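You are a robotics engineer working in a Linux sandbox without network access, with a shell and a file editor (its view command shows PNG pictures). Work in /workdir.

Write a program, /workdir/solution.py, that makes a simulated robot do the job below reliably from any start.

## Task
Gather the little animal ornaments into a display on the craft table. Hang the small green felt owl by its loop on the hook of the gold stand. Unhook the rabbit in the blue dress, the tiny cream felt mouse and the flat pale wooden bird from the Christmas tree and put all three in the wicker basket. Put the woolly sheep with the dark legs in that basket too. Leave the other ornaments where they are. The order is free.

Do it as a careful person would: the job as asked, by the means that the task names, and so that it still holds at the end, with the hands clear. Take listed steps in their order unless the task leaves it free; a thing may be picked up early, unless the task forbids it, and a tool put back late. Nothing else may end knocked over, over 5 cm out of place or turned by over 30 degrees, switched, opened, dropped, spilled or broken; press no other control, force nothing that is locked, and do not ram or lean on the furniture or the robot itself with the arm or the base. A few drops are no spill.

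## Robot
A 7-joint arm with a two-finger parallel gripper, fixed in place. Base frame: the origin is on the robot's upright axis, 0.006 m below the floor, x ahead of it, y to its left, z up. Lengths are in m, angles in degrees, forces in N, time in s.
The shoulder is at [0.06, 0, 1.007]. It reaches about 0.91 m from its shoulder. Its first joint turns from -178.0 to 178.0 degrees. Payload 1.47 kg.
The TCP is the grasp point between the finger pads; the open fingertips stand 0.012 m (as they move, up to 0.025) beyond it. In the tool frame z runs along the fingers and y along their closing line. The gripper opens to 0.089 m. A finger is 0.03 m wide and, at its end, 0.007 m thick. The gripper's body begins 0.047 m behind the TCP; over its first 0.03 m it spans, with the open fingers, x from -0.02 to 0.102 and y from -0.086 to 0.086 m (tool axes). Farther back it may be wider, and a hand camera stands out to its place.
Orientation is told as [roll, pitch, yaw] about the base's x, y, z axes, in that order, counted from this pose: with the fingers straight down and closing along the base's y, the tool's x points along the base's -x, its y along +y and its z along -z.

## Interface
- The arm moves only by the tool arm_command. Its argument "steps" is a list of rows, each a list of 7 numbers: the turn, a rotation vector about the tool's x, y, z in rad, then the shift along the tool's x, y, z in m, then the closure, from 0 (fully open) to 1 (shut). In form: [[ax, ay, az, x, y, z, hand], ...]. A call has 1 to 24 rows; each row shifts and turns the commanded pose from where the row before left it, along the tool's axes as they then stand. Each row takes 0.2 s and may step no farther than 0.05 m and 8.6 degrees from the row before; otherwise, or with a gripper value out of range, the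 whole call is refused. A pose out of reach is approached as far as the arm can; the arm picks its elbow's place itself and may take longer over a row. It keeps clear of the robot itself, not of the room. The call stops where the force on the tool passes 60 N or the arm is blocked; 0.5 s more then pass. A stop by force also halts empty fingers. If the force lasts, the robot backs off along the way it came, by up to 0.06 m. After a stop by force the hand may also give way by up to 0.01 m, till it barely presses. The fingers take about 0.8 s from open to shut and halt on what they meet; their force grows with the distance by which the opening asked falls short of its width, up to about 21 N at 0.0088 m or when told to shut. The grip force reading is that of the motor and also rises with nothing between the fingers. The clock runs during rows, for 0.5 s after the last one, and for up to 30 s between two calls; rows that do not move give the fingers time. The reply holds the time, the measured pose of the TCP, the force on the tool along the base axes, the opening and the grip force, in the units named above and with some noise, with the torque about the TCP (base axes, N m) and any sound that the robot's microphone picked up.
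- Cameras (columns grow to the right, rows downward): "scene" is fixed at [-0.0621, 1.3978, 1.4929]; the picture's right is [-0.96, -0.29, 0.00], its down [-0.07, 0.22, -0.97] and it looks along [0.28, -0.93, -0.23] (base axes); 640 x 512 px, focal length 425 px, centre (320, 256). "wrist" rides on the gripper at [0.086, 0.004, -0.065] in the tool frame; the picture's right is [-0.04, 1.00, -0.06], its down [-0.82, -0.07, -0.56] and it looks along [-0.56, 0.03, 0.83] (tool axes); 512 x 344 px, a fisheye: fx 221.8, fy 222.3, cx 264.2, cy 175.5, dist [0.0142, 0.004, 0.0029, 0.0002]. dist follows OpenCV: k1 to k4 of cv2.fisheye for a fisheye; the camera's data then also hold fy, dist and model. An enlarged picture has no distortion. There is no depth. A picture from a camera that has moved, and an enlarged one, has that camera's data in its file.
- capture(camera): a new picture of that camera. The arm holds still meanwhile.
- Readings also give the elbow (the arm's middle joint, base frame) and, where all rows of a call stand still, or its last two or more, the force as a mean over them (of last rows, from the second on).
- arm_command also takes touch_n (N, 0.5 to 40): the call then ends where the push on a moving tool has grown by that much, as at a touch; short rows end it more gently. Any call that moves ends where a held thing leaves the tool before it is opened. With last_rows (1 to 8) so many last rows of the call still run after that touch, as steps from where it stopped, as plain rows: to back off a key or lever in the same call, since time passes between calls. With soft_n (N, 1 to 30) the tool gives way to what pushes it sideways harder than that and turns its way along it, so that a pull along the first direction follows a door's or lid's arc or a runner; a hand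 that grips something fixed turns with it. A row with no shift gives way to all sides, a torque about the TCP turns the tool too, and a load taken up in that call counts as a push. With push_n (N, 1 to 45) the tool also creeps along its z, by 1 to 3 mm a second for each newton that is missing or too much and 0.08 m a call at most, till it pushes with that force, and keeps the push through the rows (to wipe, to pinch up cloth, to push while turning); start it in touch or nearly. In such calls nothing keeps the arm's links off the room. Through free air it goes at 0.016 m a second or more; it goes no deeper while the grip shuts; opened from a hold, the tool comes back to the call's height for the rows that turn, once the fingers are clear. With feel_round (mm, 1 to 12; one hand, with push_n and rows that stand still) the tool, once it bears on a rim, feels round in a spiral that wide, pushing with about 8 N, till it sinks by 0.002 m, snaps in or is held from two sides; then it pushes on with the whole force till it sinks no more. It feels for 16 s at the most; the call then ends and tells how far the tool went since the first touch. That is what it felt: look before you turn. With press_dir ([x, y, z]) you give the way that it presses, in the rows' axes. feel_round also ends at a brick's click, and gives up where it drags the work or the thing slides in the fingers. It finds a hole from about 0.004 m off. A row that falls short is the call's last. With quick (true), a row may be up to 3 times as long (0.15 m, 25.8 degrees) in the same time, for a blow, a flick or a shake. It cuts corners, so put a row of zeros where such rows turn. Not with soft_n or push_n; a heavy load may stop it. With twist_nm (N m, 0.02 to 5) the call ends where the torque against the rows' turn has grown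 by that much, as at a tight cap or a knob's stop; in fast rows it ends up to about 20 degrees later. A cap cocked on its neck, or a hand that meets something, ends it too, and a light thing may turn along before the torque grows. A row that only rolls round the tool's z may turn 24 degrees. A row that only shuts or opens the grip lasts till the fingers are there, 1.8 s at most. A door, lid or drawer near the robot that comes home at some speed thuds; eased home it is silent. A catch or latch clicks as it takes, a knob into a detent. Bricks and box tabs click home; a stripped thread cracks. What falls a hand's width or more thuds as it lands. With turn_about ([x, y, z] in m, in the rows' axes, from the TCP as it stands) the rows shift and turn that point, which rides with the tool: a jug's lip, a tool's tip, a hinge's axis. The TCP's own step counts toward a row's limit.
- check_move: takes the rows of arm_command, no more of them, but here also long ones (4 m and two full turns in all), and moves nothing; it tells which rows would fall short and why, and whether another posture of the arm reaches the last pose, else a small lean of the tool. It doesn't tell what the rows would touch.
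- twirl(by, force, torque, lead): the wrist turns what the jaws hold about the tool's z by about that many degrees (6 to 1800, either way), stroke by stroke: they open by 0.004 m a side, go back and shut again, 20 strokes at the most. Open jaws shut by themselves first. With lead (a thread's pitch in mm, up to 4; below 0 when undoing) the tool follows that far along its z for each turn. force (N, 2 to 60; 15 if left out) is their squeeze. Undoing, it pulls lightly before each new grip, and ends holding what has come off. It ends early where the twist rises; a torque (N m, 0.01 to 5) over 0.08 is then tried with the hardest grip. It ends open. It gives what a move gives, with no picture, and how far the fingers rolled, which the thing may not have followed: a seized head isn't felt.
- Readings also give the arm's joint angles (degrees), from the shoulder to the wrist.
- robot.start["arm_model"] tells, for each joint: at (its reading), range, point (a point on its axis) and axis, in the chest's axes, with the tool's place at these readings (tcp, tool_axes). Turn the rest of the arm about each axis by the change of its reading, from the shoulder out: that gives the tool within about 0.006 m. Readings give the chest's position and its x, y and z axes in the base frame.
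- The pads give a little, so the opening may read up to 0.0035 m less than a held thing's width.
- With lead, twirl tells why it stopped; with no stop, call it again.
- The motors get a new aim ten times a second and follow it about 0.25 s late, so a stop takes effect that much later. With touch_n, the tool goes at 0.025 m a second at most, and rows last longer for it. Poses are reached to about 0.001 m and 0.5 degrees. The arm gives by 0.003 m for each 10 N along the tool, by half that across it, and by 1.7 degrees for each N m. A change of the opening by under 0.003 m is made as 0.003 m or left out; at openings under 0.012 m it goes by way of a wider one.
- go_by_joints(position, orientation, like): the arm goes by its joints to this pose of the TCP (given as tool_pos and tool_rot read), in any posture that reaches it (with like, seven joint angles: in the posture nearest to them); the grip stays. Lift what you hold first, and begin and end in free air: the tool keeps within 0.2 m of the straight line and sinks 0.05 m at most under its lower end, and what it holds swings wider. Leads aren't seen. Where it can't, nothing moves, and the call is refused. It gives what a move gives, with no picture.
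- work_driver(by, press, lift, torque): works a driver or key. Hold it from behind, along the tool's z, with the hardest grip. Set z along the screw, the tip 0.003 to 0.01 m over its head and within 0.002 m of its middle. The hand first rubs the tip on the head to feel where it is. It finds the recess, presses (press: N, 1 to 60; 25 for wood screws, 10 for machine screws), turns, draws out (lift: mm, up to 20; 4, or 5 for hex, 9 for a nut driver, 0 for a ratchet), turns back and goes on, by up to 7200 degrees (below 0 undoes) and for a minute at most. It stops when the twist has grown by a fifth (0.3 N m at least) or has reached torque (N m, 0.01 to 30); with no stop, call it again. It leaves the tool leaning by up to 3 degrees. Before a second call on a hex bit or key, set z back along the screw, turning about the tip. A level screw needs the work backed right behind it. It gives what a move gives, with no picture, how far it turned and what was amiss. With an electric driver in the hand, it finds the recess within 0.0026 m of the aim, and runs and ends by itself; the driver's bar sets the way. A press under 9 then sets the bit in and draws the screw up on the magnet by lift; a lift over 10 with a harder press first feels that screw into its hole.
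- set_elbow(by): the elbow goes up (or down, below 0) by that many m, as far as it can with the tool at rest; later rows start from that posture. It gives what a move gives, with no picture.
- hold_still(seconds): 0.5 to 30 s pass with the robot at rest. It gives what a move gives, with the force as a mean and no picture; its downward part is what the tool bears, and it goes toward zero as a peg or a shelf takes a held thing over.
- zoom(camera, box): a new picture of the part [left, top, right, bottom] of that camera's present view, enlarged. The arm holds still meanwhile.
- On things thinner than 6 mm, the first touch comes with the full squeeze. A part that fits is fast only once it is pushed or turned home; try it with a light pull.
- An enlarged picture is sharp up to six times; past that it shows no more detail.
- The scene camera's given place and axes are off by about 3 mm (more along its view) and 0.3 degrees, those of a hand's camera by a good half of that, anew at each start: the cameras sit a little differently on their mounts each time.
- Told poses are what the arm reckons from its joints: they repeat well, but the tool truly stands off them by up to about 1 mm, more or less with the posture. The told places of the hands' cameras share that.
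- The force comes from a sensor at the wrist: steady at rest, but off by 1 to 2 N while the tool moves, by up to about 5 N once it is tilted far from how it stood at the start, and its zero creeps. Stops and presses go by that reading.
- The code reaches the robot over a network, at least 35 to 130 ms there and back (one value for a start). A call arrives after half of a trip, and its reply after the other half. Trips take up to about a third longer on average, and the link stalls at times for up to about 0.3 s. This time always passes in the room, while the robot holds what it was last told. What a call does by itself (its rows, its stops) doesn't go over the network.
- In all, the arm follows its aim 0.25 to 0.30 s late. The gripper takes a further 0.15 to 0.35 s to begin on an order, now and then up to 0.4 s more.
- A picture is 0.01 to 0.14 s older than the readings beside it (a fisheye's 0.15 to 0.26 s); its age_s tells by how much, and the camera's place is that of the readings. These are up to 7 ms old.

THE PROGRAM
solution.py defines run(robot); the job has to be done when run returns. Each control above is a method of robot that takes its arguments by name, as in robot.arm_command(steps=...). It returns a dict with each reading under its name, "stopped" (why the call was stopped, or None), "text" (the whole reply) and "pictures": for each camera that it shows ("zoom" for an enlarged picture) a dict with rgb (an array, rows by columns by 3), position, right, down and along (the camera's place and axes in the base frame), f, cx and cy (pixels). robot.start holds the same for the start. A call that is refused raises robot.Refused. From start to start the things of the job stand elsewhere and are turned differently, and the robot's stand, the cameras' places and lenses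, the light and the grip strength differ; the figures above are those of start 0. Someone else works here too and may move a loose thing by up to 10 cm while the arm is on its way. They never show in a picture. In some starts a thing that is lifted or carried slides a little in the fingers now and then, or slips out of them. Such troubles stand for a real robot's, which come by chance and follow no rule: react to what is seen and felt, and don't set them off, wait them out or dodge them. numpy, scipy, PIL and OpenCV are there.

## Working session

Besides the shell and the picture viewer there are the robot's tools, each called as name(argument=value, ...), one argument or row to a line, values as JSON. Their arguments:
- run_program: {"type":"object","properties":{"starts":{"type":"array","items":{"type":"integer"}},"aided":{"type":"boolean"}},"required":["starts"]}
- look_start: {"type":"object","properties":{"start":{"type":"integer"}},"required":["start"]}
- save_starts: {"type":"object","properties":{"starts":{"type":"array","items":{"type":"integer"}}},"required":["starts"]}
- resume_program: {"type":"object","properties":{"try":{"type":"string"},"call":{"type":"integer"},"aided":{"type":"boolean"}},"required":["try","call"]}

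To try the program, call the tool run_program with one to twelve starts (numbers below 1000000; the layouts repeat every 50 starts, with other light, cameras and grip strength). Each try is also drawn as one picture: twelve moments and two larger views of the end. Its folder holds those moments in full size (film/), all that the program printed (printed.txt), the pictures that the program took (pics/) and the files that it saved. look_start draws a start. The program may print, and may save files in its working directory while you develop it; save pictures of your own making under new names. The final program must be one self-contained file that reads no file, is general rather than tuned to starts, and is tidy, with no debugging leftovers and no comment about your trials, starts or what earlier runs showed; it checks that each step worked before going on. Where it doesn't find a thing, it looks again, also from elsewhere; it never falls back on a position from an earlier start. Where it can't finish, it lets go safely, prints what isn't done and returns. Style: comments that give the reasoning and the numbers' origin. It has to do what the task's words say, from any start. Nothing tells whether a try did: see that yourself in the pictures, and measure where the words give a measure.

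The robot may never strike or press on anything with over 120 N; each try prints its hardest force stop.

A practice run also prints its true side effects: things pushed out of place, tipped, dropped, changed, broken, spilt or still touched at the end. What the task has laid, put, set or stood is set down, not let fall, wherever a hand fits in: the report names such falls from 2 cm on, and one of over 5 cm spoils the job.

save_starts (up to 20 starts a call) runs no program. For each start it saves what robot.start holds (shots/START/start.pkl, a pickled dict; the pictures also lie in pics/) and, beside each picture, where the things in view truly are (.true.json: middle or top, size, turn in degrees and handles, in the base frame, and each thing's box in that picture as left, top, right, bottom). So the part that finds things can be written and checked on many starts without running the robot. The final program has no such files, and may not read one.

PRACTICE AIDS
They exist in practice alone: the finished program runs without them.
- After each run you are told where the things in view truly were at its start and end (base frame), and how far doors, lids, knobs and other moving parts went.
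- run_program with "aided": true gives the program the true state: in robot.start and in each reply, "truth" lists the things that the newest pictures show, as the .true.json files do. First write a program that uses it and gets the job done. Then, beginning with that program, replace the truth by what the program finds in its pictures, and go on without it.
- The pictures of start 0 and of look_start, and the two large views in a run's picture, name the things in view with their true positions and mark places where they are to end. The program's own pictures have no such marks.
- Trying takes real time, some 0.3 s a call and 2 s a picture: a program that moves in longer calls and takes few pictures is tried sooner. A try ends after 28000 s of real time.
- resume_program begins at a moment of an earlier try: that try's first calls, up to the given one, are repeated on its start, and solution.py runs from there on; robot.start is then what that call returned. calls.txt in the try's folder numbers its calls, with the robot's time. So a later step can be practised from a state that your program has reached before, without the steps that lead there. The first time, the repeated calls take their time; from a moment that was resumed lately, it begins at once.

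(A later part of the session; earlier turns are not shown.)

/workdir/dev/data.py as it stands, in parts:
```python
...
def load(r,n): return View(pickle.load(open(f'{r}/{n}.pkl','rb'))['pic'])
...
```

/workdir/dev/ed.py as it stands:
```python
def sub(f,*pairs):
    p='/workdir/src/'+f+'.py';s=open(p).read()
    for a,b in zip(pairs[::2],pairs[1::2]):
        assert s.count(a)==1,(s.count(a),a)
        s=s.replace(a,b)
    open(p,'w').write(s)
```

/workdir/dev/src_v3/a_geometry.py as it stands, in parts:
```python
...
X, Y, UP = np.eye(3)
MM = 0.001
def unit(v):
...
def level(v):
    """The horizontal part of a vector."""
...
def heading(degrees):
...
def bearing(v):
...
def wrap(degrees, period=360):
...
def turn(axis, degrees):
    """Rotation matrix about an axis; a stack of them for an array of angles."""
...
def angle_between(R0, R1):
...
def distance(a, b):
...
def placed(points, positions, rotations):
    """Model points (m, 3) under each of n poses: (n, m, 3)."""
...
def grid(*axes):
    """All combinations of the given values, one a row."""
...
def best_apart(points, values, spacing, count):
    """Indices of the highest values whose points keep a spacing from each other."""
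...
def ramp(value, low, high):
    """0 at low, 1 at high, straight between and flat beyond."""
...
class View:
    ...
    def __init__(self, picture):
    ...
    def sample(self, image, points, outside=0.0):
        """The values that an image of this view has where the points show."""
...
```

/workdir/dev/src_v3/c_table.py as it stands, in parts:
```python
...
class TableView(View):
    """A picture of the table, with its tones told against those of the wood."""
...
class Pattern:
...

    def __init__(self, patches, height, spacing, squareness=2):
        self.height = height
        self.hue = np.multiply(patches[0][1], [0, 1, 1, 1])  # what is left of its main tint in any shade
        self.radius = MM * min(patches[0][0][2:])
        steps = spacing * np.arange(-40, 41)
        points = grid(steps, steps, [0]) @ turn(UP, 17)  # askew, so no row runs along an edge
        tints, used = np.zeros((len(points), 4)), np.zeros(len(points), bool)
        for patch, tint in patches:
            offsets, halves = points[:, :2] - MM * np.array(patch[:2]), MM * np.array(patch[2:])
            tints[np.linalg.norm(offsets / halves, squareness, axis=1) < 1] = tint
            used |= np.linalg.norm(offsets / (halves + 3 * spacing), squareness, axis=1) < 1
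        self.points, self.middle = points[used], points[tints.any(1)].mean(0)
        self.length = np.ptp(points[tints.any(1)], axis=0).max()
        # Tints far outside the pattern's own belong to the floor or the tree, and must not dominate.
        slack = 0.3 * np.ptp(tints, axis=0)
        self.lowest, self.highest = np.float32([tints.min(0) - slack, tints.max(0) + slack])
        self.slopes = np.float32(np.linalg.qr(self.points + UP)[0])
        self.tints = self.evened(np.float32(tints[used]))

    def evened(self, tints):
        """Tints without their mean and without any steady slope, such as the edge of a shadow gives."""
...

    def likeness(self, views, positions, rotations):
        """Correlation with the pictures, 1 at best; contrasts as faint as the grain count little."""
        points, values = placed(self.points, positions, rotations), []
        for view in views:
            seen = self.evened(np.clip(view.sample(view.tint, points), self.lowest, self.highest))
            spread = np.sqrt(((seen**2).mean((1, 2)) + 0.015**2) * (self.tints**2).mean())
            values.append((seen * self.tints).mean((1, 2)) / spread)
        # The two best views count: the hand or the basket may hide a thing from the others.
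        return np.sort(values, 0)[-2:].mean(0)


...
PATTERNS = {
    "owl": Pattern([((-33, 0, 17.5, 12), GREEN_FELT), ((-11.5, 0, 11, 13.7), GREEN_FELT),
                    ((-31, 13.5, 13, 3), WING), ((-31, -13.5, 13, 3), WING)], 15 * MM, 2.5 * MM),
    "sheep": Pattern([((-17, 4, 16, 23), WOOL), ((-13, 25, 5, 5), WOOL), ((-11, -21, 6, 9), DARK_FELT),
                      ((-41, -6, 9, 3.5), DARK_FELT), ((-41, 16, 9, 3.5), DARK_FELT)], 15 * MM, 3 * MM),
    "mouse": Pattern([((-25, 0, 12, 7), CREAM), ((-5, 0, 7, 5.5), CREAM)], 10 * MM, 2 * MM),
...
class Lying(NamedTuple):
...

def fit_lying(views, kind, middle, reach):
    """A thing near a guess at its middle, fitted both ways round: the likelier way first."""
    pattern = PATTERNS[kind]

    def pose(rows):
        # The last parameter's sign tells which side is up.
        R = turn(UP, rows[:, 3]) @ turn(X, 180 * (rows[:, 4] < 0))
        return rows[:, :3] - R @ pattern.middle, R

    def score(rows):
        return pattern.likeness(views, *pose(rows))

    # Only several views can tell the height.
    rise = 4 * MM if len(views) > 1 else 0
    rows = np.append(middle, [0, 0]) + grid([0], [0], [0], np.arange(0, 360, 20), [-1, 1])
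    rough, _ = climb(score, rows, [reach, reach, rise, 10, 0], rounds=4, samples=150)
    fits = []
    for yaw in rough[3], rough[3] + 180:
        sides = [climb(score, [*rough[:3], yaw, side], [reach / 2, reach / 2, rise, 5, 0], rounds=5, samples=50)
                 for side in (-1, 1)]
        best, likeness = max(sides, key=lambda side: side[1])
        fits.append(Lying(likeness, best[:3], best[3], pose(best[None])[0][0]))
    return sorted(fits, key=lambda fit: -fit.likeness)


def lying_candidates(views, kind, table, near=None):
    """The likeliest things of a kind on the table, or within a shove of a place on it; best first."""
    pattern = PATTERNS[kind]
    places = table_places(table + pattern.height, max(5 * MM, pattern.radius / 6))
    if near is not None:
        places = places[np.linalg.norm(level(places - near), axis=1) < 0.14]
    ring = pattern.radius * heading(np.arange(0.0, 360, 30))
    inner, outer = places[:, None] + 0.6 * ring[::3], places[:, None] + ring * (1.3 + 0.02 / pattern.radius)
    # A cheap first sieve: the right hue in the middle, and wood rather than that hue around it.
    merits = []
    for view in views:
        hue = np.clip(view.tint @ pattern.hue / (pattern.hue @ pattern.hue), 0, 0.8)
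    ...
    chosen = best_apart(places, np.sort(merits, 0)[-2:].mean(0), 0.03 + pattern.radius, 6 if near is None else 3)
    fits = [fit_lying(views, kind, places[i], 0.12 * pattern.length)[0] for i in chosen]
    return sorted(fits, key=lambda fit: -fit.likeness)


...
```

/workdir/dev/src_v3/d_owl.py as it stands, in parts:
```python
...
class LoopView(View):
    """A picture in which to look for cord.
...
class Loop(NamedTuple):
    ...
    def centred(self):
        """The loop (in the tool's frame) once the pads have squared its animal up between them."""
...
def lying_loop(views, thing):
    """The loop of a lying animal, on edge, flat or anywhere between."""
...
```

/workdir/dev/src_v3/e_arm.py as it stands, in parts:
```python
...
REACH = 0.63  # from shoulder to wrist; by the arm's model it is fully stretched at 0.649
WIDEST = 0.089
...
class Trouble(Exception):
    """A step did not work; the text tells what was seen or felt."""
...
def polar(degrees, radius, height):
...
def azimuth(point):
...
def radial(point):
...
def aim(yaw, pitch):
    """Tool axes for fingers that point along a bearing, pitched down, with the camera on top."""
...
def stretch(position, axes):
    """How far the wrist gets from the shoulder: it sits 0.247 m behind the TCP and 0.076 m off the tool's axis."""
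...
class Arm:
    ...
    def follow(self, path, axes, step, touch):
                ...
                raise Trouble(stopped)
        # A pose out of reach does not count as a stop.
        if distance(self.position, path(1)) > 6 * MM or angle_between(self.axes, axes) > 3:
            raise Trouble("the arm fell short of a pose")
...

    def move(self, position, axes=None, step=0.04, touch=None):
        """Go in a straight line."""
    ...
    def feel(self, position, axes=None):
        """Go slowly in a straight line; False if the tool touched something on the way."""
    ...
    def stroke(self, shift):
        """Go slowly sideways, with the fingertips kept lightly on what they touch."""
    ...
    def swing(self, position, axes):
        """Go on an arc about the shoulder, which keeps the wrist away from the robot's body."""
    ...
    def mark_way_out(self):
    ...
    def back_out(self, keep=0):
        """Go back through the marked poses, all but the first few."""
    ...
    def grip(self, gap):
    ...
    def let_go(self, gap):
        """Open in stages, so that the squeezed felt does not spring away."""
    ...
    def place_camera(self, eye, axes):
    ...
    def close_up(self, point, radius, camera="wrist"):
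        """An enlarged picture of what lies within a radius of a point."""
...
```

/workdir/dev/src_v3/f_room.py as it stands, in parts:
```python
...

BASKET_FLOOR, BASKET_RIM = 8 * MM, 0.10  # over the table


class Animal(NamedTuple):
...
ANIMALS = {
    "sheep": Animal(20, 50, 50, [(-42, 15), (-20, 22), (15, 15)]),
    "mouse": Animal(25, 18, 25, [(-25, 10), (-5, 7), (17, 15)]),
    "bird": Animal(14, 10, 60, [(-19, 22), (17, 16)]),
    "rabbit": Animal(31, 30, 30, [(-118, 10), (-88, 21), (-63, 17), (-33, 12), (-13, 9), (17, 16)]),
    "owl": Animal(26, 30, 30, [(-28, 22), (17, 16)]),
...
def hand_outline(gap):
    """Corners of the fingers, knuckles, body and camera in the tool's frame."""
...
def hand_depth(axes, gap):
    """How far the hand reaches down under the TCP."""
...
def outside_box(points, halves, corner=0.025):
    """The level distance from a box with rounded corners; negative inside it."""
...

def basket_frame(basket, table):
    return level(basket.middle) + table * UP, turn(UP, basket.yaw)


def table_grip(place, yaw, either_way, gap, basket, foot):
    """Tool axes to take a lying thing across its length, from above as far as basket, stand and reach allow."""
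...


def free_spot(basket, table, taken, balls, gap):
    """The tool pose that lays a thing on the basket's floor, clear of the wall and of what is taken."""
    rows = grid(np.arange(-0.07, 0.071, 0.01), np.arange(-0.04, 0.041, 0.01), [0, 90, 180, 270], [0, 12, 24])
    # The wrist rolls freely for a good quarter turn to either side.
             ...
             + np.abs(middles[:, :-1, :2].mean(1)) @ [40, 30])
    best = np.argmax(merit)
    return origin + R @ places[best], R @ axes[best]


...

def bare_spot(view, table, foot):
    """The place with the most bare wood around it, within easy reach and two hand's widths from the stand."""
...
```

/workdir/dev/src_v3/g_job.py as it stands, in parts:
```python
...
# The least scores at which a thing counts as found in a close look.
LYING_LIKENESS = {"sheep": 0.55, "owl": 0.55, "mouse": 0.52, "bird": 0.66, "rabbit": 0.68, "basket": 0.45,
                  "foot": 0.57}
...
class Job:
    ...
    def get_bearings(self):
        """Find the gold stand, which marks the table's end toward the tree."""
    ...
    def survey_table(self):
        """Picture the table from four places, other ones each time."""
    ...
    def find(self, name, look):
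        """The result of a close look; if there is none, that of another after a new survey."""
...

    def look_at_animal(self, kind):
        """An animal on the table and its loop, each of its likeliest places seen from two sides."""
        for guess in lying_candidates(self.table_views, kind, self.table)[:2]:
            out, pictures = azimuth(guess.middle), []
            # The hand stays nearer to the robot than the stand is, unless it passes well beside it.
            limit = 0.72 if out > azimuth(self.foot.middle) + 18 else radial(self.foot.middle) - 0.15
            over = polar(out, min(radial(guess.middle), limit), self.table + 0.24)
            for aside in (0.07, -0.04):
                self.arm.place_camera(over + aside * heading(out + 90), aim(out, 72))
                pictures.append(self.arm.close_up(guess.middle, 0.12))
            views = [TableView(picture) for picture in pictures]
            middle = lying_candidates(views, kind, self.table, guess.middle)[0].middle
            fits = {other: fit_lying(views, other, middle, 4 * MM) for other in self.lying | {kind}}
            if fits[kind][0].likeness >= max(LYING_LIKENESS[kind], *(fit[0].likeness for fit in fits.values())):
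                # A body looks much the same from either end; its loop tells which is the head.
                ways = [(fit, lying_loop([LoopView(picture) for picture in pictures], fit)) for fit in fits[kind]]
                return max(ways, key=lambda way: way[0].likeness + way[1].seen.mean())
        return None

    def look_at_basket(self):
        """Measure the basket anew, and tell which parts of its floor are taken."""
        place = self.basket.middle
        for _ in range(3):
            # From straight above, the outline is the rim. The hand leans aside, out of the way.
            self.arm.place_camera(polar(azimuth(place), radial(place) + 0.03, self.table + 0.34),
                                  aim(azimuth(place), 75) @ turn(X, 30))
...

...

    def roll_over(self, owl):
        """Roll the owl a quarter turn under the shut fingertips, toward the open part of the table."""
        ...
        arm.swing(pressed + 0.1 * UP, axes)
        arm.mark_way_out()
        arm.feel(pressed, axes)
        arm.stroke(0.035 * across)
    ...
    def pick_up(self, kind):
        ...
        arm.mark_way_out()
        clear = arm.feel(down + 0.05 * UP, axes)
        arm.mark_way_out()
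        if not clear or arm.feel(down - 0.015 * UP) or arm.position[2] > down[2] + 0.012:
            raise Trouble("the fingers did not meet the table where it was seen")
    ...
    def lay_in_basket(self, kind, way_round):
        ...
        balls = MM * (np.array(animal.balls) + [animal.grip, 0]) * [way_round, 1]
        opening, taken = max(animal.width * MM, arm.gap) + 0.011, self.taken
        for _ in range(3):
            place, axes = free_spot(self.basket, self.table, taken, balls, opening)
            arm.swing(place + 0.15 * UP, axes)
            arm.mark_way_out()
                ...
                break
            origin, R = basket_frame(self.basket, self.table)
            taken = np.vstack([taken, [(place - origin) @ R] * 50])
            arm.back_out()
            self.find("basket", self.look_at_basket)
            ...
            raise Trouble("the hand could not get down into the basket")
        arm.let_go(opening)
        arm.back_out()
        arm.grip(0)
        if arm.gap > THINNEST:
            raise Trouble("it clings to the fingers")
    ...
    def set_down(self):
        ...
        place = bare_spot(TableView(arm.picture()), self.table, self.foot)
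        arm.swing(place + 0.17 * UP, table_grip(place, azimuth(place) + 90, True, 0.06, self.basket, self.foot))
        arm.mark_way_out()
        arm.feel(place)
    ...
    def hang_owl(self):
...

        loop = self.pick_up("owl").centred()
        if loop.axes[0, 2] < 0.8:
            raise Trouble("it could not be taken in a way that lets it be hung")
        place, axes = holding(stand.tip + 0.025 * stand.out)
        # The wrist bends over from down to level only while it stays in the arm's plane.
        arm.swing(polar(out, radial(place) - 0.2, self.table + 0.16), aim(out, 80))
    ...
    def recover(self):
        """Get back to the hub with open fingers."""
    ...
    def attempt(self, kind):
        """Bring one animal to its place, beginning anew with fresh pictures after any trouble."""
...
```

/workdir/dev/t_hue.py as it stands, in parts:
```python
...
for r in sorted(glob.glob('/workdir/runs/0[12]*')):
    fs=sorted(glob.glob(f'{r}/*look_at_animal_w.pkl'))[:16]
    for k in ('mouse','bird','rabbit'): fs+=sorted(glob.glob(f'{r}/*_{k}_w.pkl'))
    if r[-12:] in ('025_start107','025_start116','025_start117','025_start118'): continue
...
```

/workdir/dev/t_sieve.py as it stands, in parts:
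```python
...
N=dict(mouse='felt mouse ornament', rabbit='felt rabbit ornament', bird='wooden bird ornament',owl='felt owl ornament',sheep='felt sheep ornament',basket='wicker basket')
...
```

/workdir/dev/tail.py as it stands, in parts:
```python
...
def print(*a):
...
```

```bash
cd /workdir/dev; python3 - <<'E'
from ed import *
sub('c_table',
'''    def __init__(self, patches, height, spacing, squareness=2):
        self.height = height
''','''    def __init__(self, patches, height, spacing, squareness=2):
        self.height = height
''',
'''        self.points, self.middle = points[used], points[tints.any(1)].mean(0)
        self.length = np.ptp(points[tints.any(1)], axis=0).max()
''','''        self.points, self.inside = points[used], tints[used].any(1)
        self.middle, self.length = self.points[self.inside].mean(0), np.ptp(self.points[self.inside], axis=0).max()
        sides = (unit(self.points - self.middle + 1e-9) @ heading(np.arange(0.0, 360, 20)).T > 0.9)
        sides[self.inside] = False
        self.sides = np.float32(sides / sides.sum(0))  # weights that average the margin sector by sector
''',
'''    def likeness(self, views, positions, rotations):
''','''    def spill(self, tints):
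        """How far the hue goes on past the outline on its worst side: about 1 on the tip of a larger thing."""
        hue = tints @ np.float32(self.hue)
        sides = hue @ self.sides
        wood = np.median(sides, 1)
        return (sides.max(1) - wood) / np.maximum(hue[:, self.inside].mean(1) - wood, 1e-6)

    def likeness(self, views, positions, rotations):
''',
'''            seen = self.evened(np.clip(view.sample(view.tint, points), self.lowest, self.highest))
            spread = np.sqrt(((seen**2).mean((1, 2)) + 0.015**2) * (self.tints**2).mean())
            values.append((seen * self.tints).mean((1, 2)) / spread)
''','''            tints = view.sample(view.tint, points)
            seen = self.evened(np.clip(tints, self.lowest, self.highest))
            spread = np.sqrt(((seen**2).mean((1, 2)) + 0.015**2) * (self.tints**2).mean())
            # Wicker and gold share their hue with the floor beyond the table's edge.
            doubt = 0.4 * ramp(self.spill(tints), 0.8, 1.2) if self.hue[2] < 0 else 0
            values.append((seen * self.tints).mean((1, 2)) / spread * (1 - doubt))
''')
E
time python3 t_sieve2.py
```

```text
owl 51 median 0.69 false max [0.46, 0.47, 0.54] worst [(0.28, 0.41, '025_start117/2', 21), (0.34, 0.35, '025_start118/3', 33), (0.48, 0.38, '/021_start58/3', 4), (0.49, 0.39, '025_start118/2', 16), (0.55, 0.37, '/021_start55/2', 14), (0.62, 0.36, '031_start102/1', 17), (0.63, 0.37, '031_start102/3', 14)] err [19. 33.]
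sheep 37 median 0.72 false max [0.44, 0.45, 0.46] worst [(0.51, 0.44, '031_start116/1', 14), (0.52, 0.27, '029_start122/1', 11), (0.61, 0.46, '031_start116/2', 13), (0.65, 0.42, '/021_start58/2', 10), (0.65, 0.42, '031_start116/3', 14), (0.66, 0.34, '/021_start58/3', 8), (0.67, 0, '029_start116/1', 12)] err [12. 16.]
basket 16 median 0.67 false max [0.45, 0.46, 0.49] worst [(0.48, 0.32, '025_start111/0', 11), (0.49, 0.31, '029_start111/0', 10), (0.56, 0.32, '029_start116/0', 10), (0.57, 0.28, '025_start119/0', 14), (0.64, 0.32, '029_start122/0', 1), (0.64, 0.39, '025_start113/0', 5), (0.65, 0.42, '029_start107/0', 1)] err [ 3.5 14. ]
rabbit 7 median 0.81 false max [0.42, 0.46, 0.49] worst [(0.54, 0.42, '029_start118/1', 39), (0.64, 0.42, '029_start116/1', 9), (0.81, 0.35, '029_start111/1', 19), (0.81, 0.38, '029_start107/1', 18), (0.82, 0.37, '025_start118/3', 20), (0.86, 0.46, '029_start120/1', 20), (0.86, 0.49, '029_start122/1', 21)] err [20. 39.]
mouse 6 median 0.67 false max [0.27, 0.31, 0.45] worst [(0.61, 0.45, '029_start118/1', 16), (0.63, 0.27, '029_start116/1', 18), (0.64, 0.31, '029_start122/1', 17), (0.67, 0.26, '029_start107/1', 17), (0.72, 0, '029_start111/1', 14), (0.72, 0.26, '029_start120/1', 15)] err [16.5 18. ]
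bird 5 median 0.66 false max [0.31, 0.31, 0.37] worst [(0.5, 0.29, '029_start107/1', 8), (0.58, 0, '029_start111/1', 11), (0.66, 0.31, '029_start122/1', 20), (0.67, 0.31, '029_start116/1', 20), (0.76, 0.37, '029_start120/1', 19)] err [19. 20.]
real	3m26.643s
user	4m59.305s
sys	0m6.293s
```

```bash
cd /workdir/dev; cat > t_close2.py <<'E'
from t_sieve import *
import collections
R=collections.defaultdict(list)
for r in sorted(glob.glob('/workdir/runs/02[1-9]_*')+glob.glob('/workdir/runs/03*')):
    fs=sorted(glob.glob(r+'/*look_at_animal_w.pkl'))[:12]+[f for k in('mouse','bird','rabbit') for f in sorted(glob.glob(r+f'/*_{k}_w.pkl'))]
    for i in range(0,len(fs)-1,2):
        D=[pickle.load(open(f,'rb')) for f in fs[i:i+2]];T=D[-1]['truth']
        V=[TableView(d['pic']) for d in D]
        if N['basket'] in T: table=T[N['basket']]['centre'][2]-0.051
        elif r.endswith(('031_start116','031_start102')) and i>0: table=0.752 if '116' in r else 0.766
        else: continue
        v=V[0];a=v.axes[:,2];g=v.eye+a*(table+.015-v.eye[2])/a[2]
        who=[k for k,n in N.items() if k!='basket' and n in T and distance(T[n]['centre'],g)<0.05]
        if len(who)>1: continue
        kind=who[0] if who else 'owl'
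        m=lying_candidates(V,kind,table,g)[0].middle
        R[who[0] if who else 'none'].append(([fit_lying(V,k,m,0.12*PATTERNS[k].length)[0].likeness for k in ANIMALS],r[-12:]+f'/{i}'))
print(list(ANIMALS))
for k,v in R.items():
    A=np.array([x[0] for x in v]);print(k,len(v));print(np.percentile(A,[0,10,50,90,100],axis=0))
    if k in ANIMALS:
        j=list(ANIMALS).index(k);print(' margin',(A[:,j:j+1]-A).min(0),[(v[i][1],A[i].round(2)) for i in np.argsort(A[:,j])[:3]])
    else: print([(v[i][1],A[i].round(2)) for i in np.argsort(-A[:,4])])
E
time python3 t_close2.py
```

```text
['sheep', 'mouse', 'bird', 'rabbit', 'owl']
none 96
[[0.09 0.15 0.15 0.13 0.19]
 [0.23 0.24 0.31 0.28 0.29]
 [0.51 0.33 0.48 0.55 0.7 ]
 [0.74 0.46 0.54 0.62 0.78]
 [0.77 0.77 0.58 0.86 0.79]]
[('/021_start62/0', array([0.55, 0.32, 0.51, 0.6 , 0.79])), ('025_start111/2', array([0.56, 0.3 , 0.47, 0.58, 0.78])), ('/023_start65/0', array([0.55, 0.34, 0.52, 0.6 , 0.78])), ('/021_start62/10', array([0.55, 0.35, 0.48, 0.61, 0.78])), ('/022_start65/0', array([0.54, 0.33, 0.5 , 0.62, 0.78])), ('031_start102/2', array([0.52, 0.25, 0.37, 0.5 , 0.78])), ('/023_start65/4', array([0.55, 0.32, 0.52, 0.61, 0.78])), ('/021_start65/0', array([0.54, 0.31, 0.51, 0.62, 0.78])), ('/022_start65/6', array([0.55, 0.34, 0.51, 0.61, 0.78])), ('/023_start65/6', array([0.55, 0.4 , 0.54, 0.61, 0.78])), ('/021_start65/6', array([0.55, 0.45, 0.53, 0.63, 0.77])), ('/021_start65/10', array([0.54, 0.42, 0.51, 0.63, 0.77])), ('025_start104/2', array([0.53, 0.29, 0.39, 0.55, 0.77])), ('/022_start65/2', array([0.55, 0.33, 0.51, 0.61, 0.77])), ('029_start111/0', array([0.56, 0.36, 0.47, 0.61, 0.77])), ('/022_start65/4', array([0.55, 0.39, 0.53, 0.62, 0.77])), ('/023_start65/2', array([0.55, 0.33, 0.52, 0.6 , 0.77])), ('029_start111/2',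 array([0.55, 0.35, 0.49, 0.62, 0.76])), ('025_start109/2', array([0.53, 0.38, 0.52, 0.61, 0.76])), ('/021_start55/0', array([0.51, 0.32, 0.46, 0.55, 0.76])), ('/023_start55/6', array([0.51, 0.33, 0.45, 0.55, 0.76])), ('/021_start65/4', array([0.54, 0.34, 0.46, 0.61, 0.75])), ('/022_start55/0', array([0.5 , 0.32, 0.45, 0.55, 0.75])), ('025_start113/2', array([0.52, 0.27, 0.36, 0.54, 0.75])), ('/022_start55/6', array([0.5 , 0.31, 0.44, 0.53, 0.75])), ('/022_start55/2', array([0.5 , 0.3 , 0.46, 0.54, 0.75])), ('025_start106/2', array([0.52, 0.3 , 0.41, 0.59, 0.75])), ('/023_start55/4', array([0.5 , 0.33, 0.44, 0.55, 0.75])), ('/023_start55/0', array([0.49, 0.31, 0.45, 0.55, 0.75])), ('/023_start55/2', array([0.51, 0.29, 0.44, 0.55, 0.75])), ('/021_start58/0', array([0.49, 0.24, 0.35, 0.48, 0.74])), ('029_start122/2', array([0.53, 0.35, 0.5 , 0.58, 0.74])), ('025_start100/2', array([0.52, 0.41, 0.54, 0.64, 0.74])), ('/021_start62/8', array([0.51, 0.41, 0.52, 0.61, 0.73])), ('/021_start55/2', array([0.49, 0.41, 0.49, 0.58, 0.73])), ('/021_start58/4', array([0.46, 0.44, 0.47, 0.5 , 0.73])), ('/022_start55/4', array([0.49, 0.32, 0.44, 0.53, 0.73])), ('/021_start55/8', array([0.5 , 0.31, 0.43, 0.54, 0.73])), ('025_start100/4', array([0.51, 0.49, 0.55, 0.62, 0.72])), ('025_start119/2', array([0.48, 0.28, 0.43, 0.51, 0.72])), ('/024_start55/6', array([0.47, 0.37, 0.52, 0.54, 0.72])), ('029_start120/2', array([0.51, 0.33, 0.42, 0.46, 0.72])), ('031_start116/6', array([0.47, 0.23, 0.38, 0.47, 0.71])), ('031_start116/2', array([0.47, 0.23, 0.4 , 0.45, 0.71])), ('025_start101/2', array([0.52, 0.37, 0.51, 0.64, 0.71])), ('/021_start62/4', array([0.49, 0.41, 0.54, 0.53, 0.71])), ('025_start101/6', array([0.52, 0.47, 0.52, 0.65, 0.7 ])), ('025_start106/0', array([0.76, 0.35, 0.53, 0.6 ,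 0.7 ])), ('025_start113/0', array([0.75, 0.32, 0.51, 0.55, 0.7 ])), ('025_start111/0', array([0.77, 0.4 , 0.56, 0.57, 0.7 ])), ('029_start116/2', array([0.47, 0.29, 0.35, 0.44, 0.69])), ('029_start118/2', array([0.42, 0.23, 0.32, 0.48, 0.69])), ('/021_start62/2', array([0.75, 0.44, 0.53, 0.6 , 0.69])), ('/021_start62/6', array([0.75, 0.36, 0.54, 0.61, 0.69])), ('/021_start65/2', array([0.76, 0.45, 0.54, 0.6 , 0.68])), ('/021_start65/8', array([0.76, 0.46, 0.53, 0.6 , 0.68])), ('025_start118/0', array([0.74, 0.3 , 0.51, 0.53, 0.68])), ('025_start104/0', array([0.74, 0.44, 0.56, 0.55, 0.67])), ('025_start109/0', array([0.76, 0.38, 0.55, 0.57, 0.67])), ('029_start116/0', array([0.47, 0.25, 0.33, 0.48, 0.67])), ('/021_start58/2', array([0.44, 0.28, 0.48, 0.49, 0.66])), ('025_start101/4', array([0.52, 0.54, 0.57, 0.6 , 0.66])), ('025_start118/4', array([0.41, 0.34, 0.32, 0.42, 0.66])), ('025_start100/0', array([0.74, 0.4 , 0.58, 0.57, 0.65])), ('/021_start55/10', array([0.75, 0.37, 0.53, 0.55, 0.65])), ('/024_start55/4', array([0.74, 0.46, 0.52, 0.57, 0.65])), ('/021_start55/4', array([0.75, 0.43, 0.53, 0.57, 0.65])), ('/024_start55/0', array([0.74, 0.45, 0.52, 0.56, 0.65])), ('025_start117/0', array([0.72, 0.38, 0.54, 0.5 , 0.65])), ('025_start117/6', array([0.35, 0.33, 0.3 , 0.85, 0.65])), ('/021_start58/10', array([0.7 , 0.32, 0.43, 0.55, 0.64])), ('/021_start58/6', array([0.7 , 0.29, 0.44, 0.55, 0.63])), ('025_start101/0', array([0.74, 0.34, 0.53, 0.55, 0.63])), ('/024_start55/2', array([0.44, 0.51, 0.53, 0.48, 0.62])), ('025_start119/0', array([0.74, 0.44, 0.52, 0.53, 0.61])), ('/021_start55/6', array([0.44, 0.51, 0.52, 0.48, 0.61])), ('029_start116/4', array([0.46, 0.33, 0.39, 0.86, 0.52])), ('025_start117/8', array([0.34, 0.22, 0.32, 0.41, 0.48])), ('025_start118/10',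 array([0.42, 0.36, 0.39, 0.83, 0.43])), ('029_start107/4', array([0.45, 0.29, 0.34, 0.82, 0.37])), ('029_start107/0', array([0.29, 0.29, 0.41, 0.4 , 0.36])), ('029_start122/4', array([0.29, 0.69, 0.45, 0.33, 0.34])), ('029_start122/0', array([0.29, 0.72, 0.48, 0.29, 0.34])), ('031_start116/8', array([0.22, 0.31, 0.47, 0.36, 0.31])), ('029_start120/0', array([0.23, 0.77, 0.5 , 0.38, 0.3 ])), ('029_start107/2', array([0.22, 0.7 , 0.51, 0.28, 0.29])), ('029_start118/0', array([0.26, 0.61, 0.42, 0.26, 0.29])), ('025_start117/2', array([0.15, 0.3 , 0.26, 0.15, 0.25])), ('031_start116/4', array([0.13, 0.15, 0.2 , 0.2 , 0.23])), ('031_start102/10', array([0.13, 0.18, 0.17, 0.23, 0.23])), ('031_start102/6', array([0.12, 0.19, 0.16, 0.14, 0.23])), ('/021_start58/8', array([0.26, 0.26, 0.27, 0.28, 0.22])), ('031_start102/4', array([0.09, 0.18, 0.15, 0.13, 0.22])), ('029_start111/4', array([0.16, 0.28, 0.27, 0.17, 0.21])), ('031_start102/8', array([0.11, 0.18, 0.23, 0.25, 0.19])), ('031_start116/10', array([0.22, 0.25, 0.23, 0.21, 0.19]))]
sheep 1
[[0.17 0.24 0.19 0.21 0.3 ]
 [0.17 0.24 0.19 0.21 0.3 ]
 [0.17 0.24 0.19 0.21 0.3 ]
 [0.17 0.24 0.19 0.21 0.3 ]
 [0.17 0.24 0.19 0.21 0.3 ]]
 margin [ 0.   -0.07 -0.02 -0.04 -0.13] [('025_start117/4', array([0.17, 0.24, 0.19, 0.21, 0.3 ]))]
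bird 3
[[0.13 0.26 0.34 0.25 0.25]
 [0.13 0.26 0.34 0.25 0.25]
 [0.13 0.27 0.34 0.25 0.26]
 [0.14 0.28 0.34 0.25 0.26]
 [0.14 0.28 0.34 0.25 0.26]]
 margin [0.2  0.05 0.   0.08 0.08] [('025_start118/2', array([0.13, 0.28, 0.34, 0.25, 0.26])), ('025_start118/8', array([0.13, 0.27, 0.34, 0.25, 0.25])), ('025_start118/6', array([0.14, 0.26, 0.34, 0.25, 0.26]))]
real	1m7.476s
user	2m10.905s
sys	0m0.138s
```

```bash
cd /workdir/dev; python3 - <<'E'
from ed import *
s=open('/workdir/src/f_room.py').read()
a=s.index('def table_grip(');b=s.index('def free_spot(')
s=s[:a]+'''def beside_basket(point, basket):
    """How far a point lies outside the basket's rim, and the way that leads away from the wall."""
    points = (point + MM * np.eye(4, 3, -1) - basket.middle) @ turn(UP, basket.yaw)
    gaps = outside_box(points, RIM_HALVES, corner=0.06)
    return gaps[0], (gaps[1:] - gaps[0]) / MM


def table_grip(place, yaws, gap, basket, foot):
    """Tool axes for a place on the table, and the room that basket, stand and reach leave them.

    They keep as near to straight down as they can, and to one of the yaws, each given with its cost.
    """
    rows = grid(list(yaws), np.arange(-45, 46, 15), np.arange(-40, 41, 10), np.arange(-14, 15, 7))
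    yaw = rows[:, 0] + rows[:, 1]
    axes = aim(yaw, 90 + rows[:, 2]) @ turn(X, rows[:, 3])
    places = place + hand_depth(axes, gap)[:, None] * UP
    hand = placed(hand_outline(gap), places, axes)
    origin, R = basket_frame(basket, place[2])
    room = np.min([room_around_basket((hand - origin) @ R).min(1),
                   np.linalg.norm(level(hand - foot.middle), axis=-1).min(1) - 0.055,
                   REACH + 0.012 - stretch(places + 0.05 * UP, axes)], 0)
    cost = ([yaws[wanted] for wanted in rows[:, 0]] + np.abs(rows[:, 1:]) @ [0.2, 0.1, 0.3]
            + 0.01 * np.abs(wrap(yaw - azimuth(place))))
    best = np.argmax((np.minimum(room, 0.008) + 10 * np.minimum(room, 0)) / MM - cost)
    return axes[best], room[best]


'''+s[b:]
open('/workdir/src/f_room.py','w').write(s)
sub('f_room','''0.10  # over the table
''','''0.10  # over the table
BASE_HALVES, RIM_HALVES = np.array([[0.112, 0.075], [0.137, 0.1]])  # its outer half length and half width
''','''def basket_frame(''','''def room_around_basket(points):
    """The same from outside. The wall is at its widest 15 mm under the top of the plaited rim."""
    halves = BASE_HALVES + ramp(points[..., 2:], 0, BASKET_RIM - 0.015) * (RIM_HALVES - BASE_HALVES)
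    return np.maximum(outside_box(points, halves), points[..., 2] - BASKET_RIM)


def basket_frame(''',
'''def free_spot(basket, table, taken, balls, gap):
    """The tool pose that lays a thing on the basket's floor, clear of the wall and of what is taken."""
''','''def free_spots(basket, table, taken, balls, gap):
    """Three unlike tool poses that lay a thing on the basket's floor, clear of the wall and of what is taken."""
''','''    best = np.argmax(merit)
    return origin + R @ places[best], R @ axes[best]
''','''    chosen = best_apart(np.hstack([places, middles[:, 0]]), merit, 0.025, 3)
    return [(origin + R @ places[i], R @ axes[i]) for i in chosen]
''',
'''def bare_spot(''','''def bareness(views, place):
    """The share of bare wood within 5 cm of a place on the table."""
    points = place + grid(*[np.arange(-0.05, 0.051, 5 * MM)] * 2, [0])
    return np.max([view.sample(view.wood, points) for view in views], 0).mean()


def bare_spot(''')
sub('e_arm','''        # A pose out of reach does not count as a stop.
        if distance(self.position, path(1)) > 6 * MM or angle_between(self.axes, axes) > 3:''','''        # A pose out of reach does not count as a stop. A twig's pull alone holds the arm back by less.
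        if distance(self.position, path(1)) > 0.015 or angle_between(self.axes, axes) > 5:''')
s=open('/workdir/src/g_job.py').read()
a=s.index('    def look_at_animal(');b=s.index('    def look_at_basket(')
s=s[:a]+'''    def look_at_animal(self, kind):
        """An animal on the table and its loop, each of its likeliest places seen from two sides."""
        for guess in lying_candidates(self.table_views, kind, self.table)[:3]:
            gap, away = beside_basket(guess.middle, self.basket)
            if gap < -0.03:
                continue
            over, pictures = guess.middle + 0.11 * ramp(gap, 0.07, 0) * away, []  # to see past the rim
            # The hand stays nearer to the robot than the stand is, unless it passes well beside it.
            out = azimuth(over)
            limit = 0.72 if out > azimuth(self.foot.middle) + 18 else radial(self.foot.middle) - 0.15
            over = polar(out, min(radial(over), limit), self.table + 0.24)
            for aside in (0.07, -0.04):
                self.arm.place_camera(over + aside * heading(out + 90), aim(out, 72))
                pictures.append(self.arm.close_up(guess.middle, 0.12))
            views = [TableView(picture) for picture in pictures]
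            middle = lying_candidates(views, kind, self.table, guess.middle)[0].middle
            fits = {other: fit_lying(views, other, middle) for other in self.lying | {kind}}
            margins = {other: fit[0].likeness - LYING_LIKENESS[other] for other, fit in fits.items()}
            if margins[kind] >= max(0, *margins.values()) and beside_basket(middle, self.basket)[0] > -0.03:
                # A body looks much the same from either end; its loop tells which is the head.
                ways = [(fit, lying_loop([LoopView(picture) for picture in pictures], fit)) for fit in fits[kind]]
                return max(ways, key=lambda way: way[0].likeness + way[1].seen.mean())
        return None

'''+s[b:]
a=s.index('    def roll_over(');b=s.index('        arm.mark_way_out()\n        clear = arm.feel')
s=s[:a]+'''    def roll_over(self, thing, height):
        """Roll or drag an animal sideways under the shut fingertips, toward the barer part of the table."""
        arm, place = self.arm, level(thing.middle) + self.table * UP
        way = max(thing.yaw - 90, thing.yaw + 90, key=lambda a: bareness(self.table_views, place + 0.07 * heading(a)))
        place -= 6 * MM * heading(way)
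        axes, _ = table_grip(place, {way: 0, way + 180: 0, way + 90: 10, way - 90: 10}, 0, self.basket, self.foot)
        pressed = place + (hand_depth(axes, 0) + height / 2) * UP
        arm.grip(0)
        arm.swing(pressed + 0.12 * UP - 0.06 * level(axes[:, 2]), axes)
        arm.mark_way_out()
        arm.feel(pressed, axes)
        arm.stroke(0.035 * heading(way))
        arm.move(arm.position + 0.02 * UP, step=3 * MM)
        arm.back_out()

    def ready_to_take(self, kind, opening):
        """Find an animal, and roll it until it lies fit to be taken. Give it, its loop and the grip's pose."""
        for _ in range(7):
            self.arm.closure = 0.0
            thing, loop = self.find(kind, lambda: self.look_at_animal(kind))
            along = heading(thing.yaw)
            place = thing.middle + along * (along @ (thing.origin - thing.middle) - ANIMALS[kind].grip * MM)
            place[2] -= PATTERNS[kind].height
            # The owl's loop should be on the camera's side, which is up when it is hung. It has to
            # stand on edge, too, to end up open to the hook, which comes from the side.
            yaws = {thing.yaw: 0, thing.yaw + 180: 25 if kind == "owl" else 0}
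            axes, room = table_grip(place, yaws, opening, self.basket, self.foot)
            if room > 0 and (kind != "owl" or abs(loop.axes[2, 0]) < 0.5):
                return thing, loop, place + hand_depth(axes, opening) * UP, axes
            self.roll_over(thing, 2 * PATTERNS[kind].height)
        raise Trouble("it could not be brought to lie fit to be taken")

    def pick_up(self, kind):
        """Lift an animal off the table; give its loop in the tool's frame."""
        arm, opening = self.arm, ANIMALS[kind].span * MM + 0.028
        thing, loop, down, axes = self.ready_to_take(kind, opening)
        arm.closure = 1 - opening / WIDEST
        # A hand that leans comes in aslant, under the basket's rim.
        back = UP - 0.5 * level(axes[:, 2])
        arm.swing(down + 0.12 * back, axes)
        if beside_basket(thing.middle, self.basket)[0] > 0.05:
            last_look = fit_lying([TableView(arm.close_up(thing.middle, 0.1))], kind, thing.middle)[0]
            if distance(last_look.middle, thing.middle) > 0.01 or last_look.likeness < 0.6 * thing.likeness:
                raise Trouble("it no longer lies where it was seen")
'''+s[b:]
open('/workdir/src/g_job.py','w').write(s)
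sub('g_job','clear = arm.feel(down + 0.05 * UP, axes)','clear = arm.feel(down + 0.05 * back, axes)',
'arm.feel(down - 0.015 * UP)','arm.feel(down - 0.015 * back)',
'''{"sheep": 0.55, "owl": 0.55, "mouse": 0.52, "bird": 0.66,''','''{"sheep": 0.47, "owl": 0.53, "mouse": 0.52, "bird": 0.55,''',
'''        opening, taken = max(animal.width * MM, arm.gap) + 0.011, self.taken
        for _ in range(3):
            place, axes = free_spot(self.basket, self.table, taken, balls, opening)
''','''        opening = max(animal.width * MM, arm.gap) + 0.011
        for choice in range(3):
            place, axes = free_spots(self.basket, self.table, self.taken, balls, opening)[choice]
''','''            origin, R = basket_frame(self.basket, self.table)
            taken = np.vstack([taken, [(place - origin) @ R] * 50])
''','',
'''        arm.let_go(opening)
        arm.back_out()
        arm.grip(0)
''','''        arm.move(arm.position + 3 * MM * UP)  # fingers that bear on the floor would drag the basket along
        arm.let_go(opening)
        arm.back_out()
        arm.grip(0)
''',
'''        arm.swing(place + 0.17 * UP, table_grip(place, azimuth(place) + 90, True, 0.06, self.basket, self.foot))
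''','''        axes, _ = table_grip(place, {azimuth(place) + 90: 0, azimuth(place) - 90: 0}, 0.06, self.basket, self.foot)
        arm.swing(place + 0.17 * UP, axes)
''',
'''        loop = self.pick_up("owl").centred()
        if loop.axes[0, 2] < 0.8:
            raise Trouble("it could not be taken in a way that lets it be hung")
''','''        loop = self.pick_up("owl")
        if loop.axes[0, 2] < 0.8 or abs(loop.axes[1, 2]) > 0.4:
            raise Trouble("it has to be taken anew where there is more room")
        loop = loop.centred()
''')
sub('c_table','def fit_lying(views, kind, middle, reach):','def fit_lying(views, kind, middle):',
'''    rise = 4 * MM if len(views) > 1 else 0
''','''    reach, rise = 0.12 * pattern.length, 4 * MM if len(views) > 1 else 0
''','places[i], 0.12 * pattern.length)[0]','places[i])[0]')
E
cat > x10.py <<'E'

def _run(robot):
    job = Job(robot); job.get_bearings(); job.survey_table(); arm = job.arm
    rnd = np.random.default_rng(int(abs(robot.start['tool_pos'][0]) * 1e4))
    for kind in 'sheep', 'owl':
        try:
            job.find('basket', job.look_at_basket)
            job.pick_up(kind)
            origin, R = basket_frame(job.basket, job.table)
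            e = R[:, 0] * np.sign(R[:, 0] @ heading(azimuth(origin) - 90))
            side = np.cross(UP, e)
            spot = origin + 0.225 * e + rnd.uniform(-0.02, 0.05) * side
            axes = aim(azimuth(spot) + rnd.uniform(-90, 90), 90)
            arm.swing(spot + 0.15 * UP, axes); arm.feel(spot); arm.let_go(0.06); arm.move(spot + 0.15 * UP)
            arm.grip(0)
            axes = aim(bearing(e) + 90, 90) @ turn(X, 35)
            if axes[:, 2] @ e > 0: axes = aim(bearing(e) + 90, 90) @ turn(X, -35)
            low = (hand_depth(axes, 0) + 0.006) * UP
            arm.swing(spot + 0.06 * e + 0.12 * UP, axes); arm.move(spot + 0.06 * e + low, axes, step=0.01)
            arm.feel(spot - rnd.uniform(0.03, 0.055) * e + low)
            arm.move(arm.position + 0.04 * e + 0.02 * UP, step=0.01); arm.move(arm.position + 0.12 * UP)
            arm.closure = 0.0
        except Trouble as e:
            print('trouble ' + str(e)); job.recover()
        job.survey_table()
        print('---', kind)
        print(f'{kind} {job.attempt(kind)}')
    job.recover()
E
cd ..; sh build.sh dev dev/x10.py
```

```text
1512 solution.py
```

run_program(
  starts=[153,157,160,161,168,169],
  aided=true,
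)

```text
start 153: the program ran to its end; ended at 1561 s after 756 calls; force stops 0; side effects: none; picture: runs/032_start153/film.png
truly, at the start (base frame, m): felt owl ornament middle [0.524, 0.017, 0.772], turned 4.0 degrees; display stand hook top [0.719, 0.054, 1.061], turned -158.0 degrees; wicker basket middle [0.461, 0.336, 0.807], turned -65.0 degrees; felt rabbit ornament middle [0.268, -0.561, 1.589], turned -87.0 degrees; felt mouse ornament middle [0.303, -0.487, 1.517], turned -87.0 degrees; felt sheep ornament middle [0.405, -0.018, 0.771], turned 5.0 degrees
truly, at the end (base frame, m): felt owl ornament middle [0.715, 0.064, 1.022], turned 128.0 degrees; display stand hook top [0.719, 0.054, 1.061], turned -158.0 degrees; wooden bird ornament middle [0.265, -0.476, 1.39], turned -87.0 degrees; wicker basket middle [0.449, 0.371, 0.807], turned -59.0 degrees; felt rabbit ornament middle [0.268, -0.561, 1.589], turned -87.0 degrees; felt mouse ornament middle [0.303, -0.487, 1.517], turned -87.0 degrees; felt sheep ornament middle [0.554, 0.263, 0.771], turned 117.0 degrees
truly, parts that move: green fold-out ornament cover turns from 0 (shut) to 355 (open) degrees: -0 at the start, -0 to -0 on the way, -0 at the end
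The sheep: it could not be brought to lie fit to be taken.
The sheep: it could not be brought to lie fit to be taken.
The sheep: it could not be brought to lie fit to be taken.
The sheep: it could not be brought to lie fit to be taken.
The sheep: it could not be brought to lie fit to be taken.
sheep False
The owl: the fingers shut on nothing.
The owl: it has to be taken anew where there is more room.
owl True

start 157: the program ran to its end; ended at 281 s after 163 calls; force stops 0; side effects: none; picture: runs/032_start157/film.png
truly, at the start (base frame, m): felt owl ornament middle [0.386, 0.321, 0.778], turned 45.0 degrees; display stand hook top [0.494, 0.484, 1.067], turned -126.0 degrees; wooden bird ornament middle [0.522, -0.218, 1.395], turned -45.0 degrees; wicker basket middle [0.197, 0.449, 0.813], turned -47.0 degrees; felt rabbit ornament middle [0.58, -0.28, 1.594], turned -45.0 degrees; felt mouse ornament middle [0.557, -0.201, 1.522], turned -45.0 degrees; felt sheep ornament middle [0.321, 0.216, 0.777], turned 47.0 degrees; large lace bow middle [0.431, -0.32, 1.131], turned -45.0 degrees; teal paper honeycomb ball middle [0.686, 0.001, 1.307], turned -45.0 degrees; large ribbon bow middle [0.453, -0.399, 1.243], turned -45.0 degrees; pink paper honeycomb drop middle [0.491, -0.392, 1.068], turned -45.0 degrees
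truly, at the end (base frame, m): felt owl ornament middle [0.483, 0.494, 1.028], turned 162.0 degrees; display stand hook top [0.494, 0.484, 1.067], turned -126.0 degrees; wicker basket middle [0.194, 0.457, 0.813], turned -45.0 degrees; felt rabbit ornament middle [0.58, -0.28, 1.594], turned -45.0 degrees; felt mouse ornament middle [0.557, -0.201, 1.522], turned -45.0 degrees; felt sheep ornament middle [0.22, 0.485, 0.785], turned 159.0 degrees
truly, parts that move: green fold-out ornament cover turns from 0 (shut) to 355 (open) degrees: -0 at the start, -0 to -0 on the way, -0 at the end; brown fold-out ornament cover turns from 0 (shut) to 355 (open) degrees: 354.8 at the start, 354.8 to 354.8 on the way, 354.8 at the end
sheep True
owl True

start 160: the program ran to its end; ended at 336 s after 186 calls; force stops 0; side effects: none; picture: runs/032_start160/film.png
truly, at the start (base frame, m): felt owl ornament middle [0.407, 0.583, 0.78], turned 53.0 degrees; display stand hook top [0.491, 0.744, 1.069], turned -114.0 degrees; wooden bird ornament middle [0.592, 0.059, 1.398], turned -40.0 degrees; wicker basket middle [0.181, 0.68, 0.816], turned -14.0 degrees; felt rabbit ornament middle [0.656, 0.003, 1.597], turned -40.0 degrees; felt mouse ornament middle [0.626, 0.079, 1.525], turned -40.0 degrees; felt sheep ornament middle [0.352, 0.474, 0.779], turned 54.0 degrees; large lace bow middle [0.511, -0.051, 1.133], turned -40.0 degrees; large ribbon bow middle [0.54, -0.128, 1.246], turned -40.0 degrees; pink paper honeycomb drop middle [0.577, -0.117, 1.071], turned -40.0 degrees; knitted skate ornament middle [0.608, -0.17, 1.332], turned -40.0 degrees; white paper honeycomb drop middle [0.569, -0.229, 1.056], turned -40.0 degrees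; large bead garland middle [0.733, -0.123, 1.23]
truly, at the end (base frame, m): felt owl ornament middle [0.482, 0.747, 1.03], turned -175.0 degrees; display stand hook top [0.491, 0.744, 1.069], turned -114.0 degrees; wooden bird ornament middle [0.592, 0.059, 1.398], turned -40.0 degrees; wicker basket middle [0.181, 0.681, 0.816], turned -14.0 degrees; felt rabbit ornament middle [0.656, 0.003, 1.597], turned -40.0 degrees; felt mouse ornament middle [0.626, 0.079, 1.525], turned -40.0 degrees; felt sheep ornament middle [0.184, 0.715, 0.787], turned 176.0 degrees
truly, parts that move: right table drawer slides from 0 (shut) to 320 (open) mm: 0 at the start, 0 to 0 on the way, 0 at the end; green fold-out ornament cover turns from 0 (shut) to 355 (open) degrees: -0 at the start, -0 to -0 on the way, -0 at the end
trouble the arm fell short of a pose
sheep True
trouble the arm fell short of a pose
owl True

start 161: the program ran to its end; ended at 283 s after 166 calls; force stops 0; side effects: none; picture: runs/032_start161/film.png
truly, at the start (base frame, m): felt owl ornament middle [0.392, 0.35, 0.78], turned 42.0 degrees; display stand hook top [0.502, 0.515, 1.069], turned -131.0 degrees; wicker basket middle [0.15, 0.535, 0.816], turned -47.0 degrees; felt rabbit ornament middle [0.54, -0.264, 1.596], turned -50.0 degrees; felt mouse ornament middle [0.524, -0.183, 1.524], turned -50.0 degrees; felt sheep ornament middle [0.317, 0.251, 0.779], turned 46.0 degrees; large lace bow middle [0.389, -0.292, 1.133], turned -50.0 degrees; teal paper honeycomb ball middle [0.668, 0.008, 1.309], turned -50.0 degrees; large ribbon bow middle [0.405, -0.373, 1.245], turned -50.0 degrees; pink paper honeycomb drop middle [0.443, -0.368, 1.07], turned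 -50.0 degrees
truly, at the end (base frame, m): felt owl ornament middle [0.493, 0.523, 1.03], turned 169.0 degrees; display stand hook top [0.502, 0.515, 1.069], turned -131.0 degrees; wicker basket middle [0.15, 0.536, 0.816], turned -47.0 degrees; felt rabbit ornament middle [0.54, -0.264, 1.596], turned -50.0 degrees; felt mouse ornament middle [0.524, -0.183, 1.524], turned -50.0 degrees; felt sheep ornament middle [0.149, 0.55, 0.787], turned -41.0 degrees
truly, parts that move: green fold-out ornament cover turns from 0 (shut) to 355 (open) degrees: -0 at the start, -0 to -0 on the way, -0 at the end
sheep True
owl True

start 168: the program ran to its end; ended at 762 s after 488 calls; force stops 0; side effects: sheep is still touched; picture: runs/032_start168/film.png
truly, at the start (base frame, m): felt owl ornament middle [0.398, 0.331, 0.772], turned 43.0 degrees; display stand hook top [0.553, 0.486, 1.061], turned -148.0 degrees; wooden bird ornament middle [0.5, -0.215, 1.39], turned -49.0 degrees; wicker basket middle [0.216, 0.457, 0.808], turned -32.0 degrees; felt rabbit ornament middle [0.555, -0.281, 1.589], turned -49.0 degrees; felt mouse ornament middle [0.537, -0.2, 1.517], turned -49.0 degrees; felt sheep ornament middle [0.328, 0.232, 0.771], turned 45.0 degrees; large lace bow middle [0.403, -0.311, 1.125], turned -49.0 degrees; teal paper honeycomb ball middle [0.678, -0.007, 1.302], turned -49.0 degrees; large ribbon bow middle [0.421, -0.392, 1.238], turned -49.0 degrees; pink paper honeycomb drop middle [0.459, -0.387, 1.063], turned -49.0 degrees
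truly, at the end (base frame, m): felt owl ornament middle [0.406, 0.289, 0.772], turned 11.0 degrees; display stand hook top [0.553, 0.486, 1.061], turned -148.0 degrees; wooden bird ornament middle [0.5, -0.215, 1.39], turned -49.0 degrees; wicker basket middle [0.188, 0.532, 0.808], turned -32.0 degrees; felt rabbit ornament middle [0.555, -0.281, 1.589], turned -49.0 degrees; felt mouse ornament middle [0.537, -0.2, 1.517], turned -49.0 degrees; felt sheep ornament middle [0.295, 0.329, 1.202], turned 124.0 degrees
truly, parts that move: green fold-out ornament cover turns from 0 (shut) to 355 (open) degrees: -0 at the start, -0 to -0 on the way, -0 at the end; right table drawer slides from 0 (shut) to 320 (open) mm: 0 at the start, 0 to 0 on the way, 0 at the end
trouble stopped in row 7: the arm was blocked; the commanded pose is now the measured one
The sheep: the sheep was not seen on the table.
The sheep: the sheep was not seen on the table.
The sheep: it clings to the fingers.
The sheep: the sheep was not seen on the table.
The sheep: the sheep was not seen on the table.
sheep False
trouble the fingers did not meet the table where it was seen
The owl: the fingers did not meet the table where it was seen.
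The owl: the fingers did not meet the table where it was seen.
The owl: the fingers did not meet the table where it was seen.
The owl: the fingers did not meet the table where it was seen.
The owl: the fingers did not meet the table where it was seen.
owl False

start 169: the program ran to its end; ended at 573 s after 322 calls; force stops 0; side effects: none; picture: runs/032_start169/film.png
truly, at the start (base frame, m): felt owl ornament middle [0.334, 0.381, 0.778], turned 46.0 degrees; display stand hook top [0.444, 0.563, 1.067], turned -120.0 degrees; wicker basket middle [0.019, 0.642, 0.812], turned 55.0 degrees; felt rabbit ornament middle [0.535, -0.218, 1.595], turned -45.0 degrees; felt mouse ornament middle [0.512, -0.139, 1.522], turned -45.0 degrees; felt sheep ornament middle [0.267, 0.273, 0.777], turned 55.0 degrees; large lace bow middle [0.386, -0.259, 1.131], turned -45.0 degrees; teal paper honeycomb ball middle [0.638, 0.065, 1.308], turned -45.0 degrees; large ribbon bow middle [0.41, -0.338, 1.244], turned -45.0 degrees; pink paper honeycomb drop middle [0.447, -0.33, 1.069], turned -45.0 degrees; bauble middle [0.648, 0.227, 1.048], turned -45.0 degrees
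truly, at the end (base frame, m): felt owl ornament middle [0.435, 0.569, 1.028], turned 178.0 degrees; display stand hook top [0.444, 0.563, 1.067], turned -120.0 degrees; wicker basket middle [0.023, 0.647, 0.812], turned 56.0 degrees; felt rabbit ornament middle [0.535, -0.218, 1.595], turned -45.0 degrees; felt mouse ornament middle [0.512, -0.139, 1.522], turned -45.0 degrees; felt sheep ornament middle [0.135, 0.842, 0.777], turned -87.0 degrees
truly, parts that move: green fold-out ornament cover turns from 0 (shut) to 355 (open) degrees: -0 at the start, -0 to -0 on the way, -0 at the end; brown fold-out ornament cover turns from 0 (shut) to 355 (open) degrees: 354.8 at the start, 354.8 to 354.8 on the way, 354.8 at the end
trouble the arm fell short of a pose
The sheep: the fingers did not meet the table where it was seen.
The sheep: the fingers did not meet the table where it was seen.
The sheep: the fingers did not meet the table where it was seen.
The sheep: the fingers did not meet the table where it was seen.
The sheep: the fingers did not meet the table where it was seen.
sheep False
trouble the arm fell short of a pose
The owl: it has to be taken anew where there is more room.
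owl True
```

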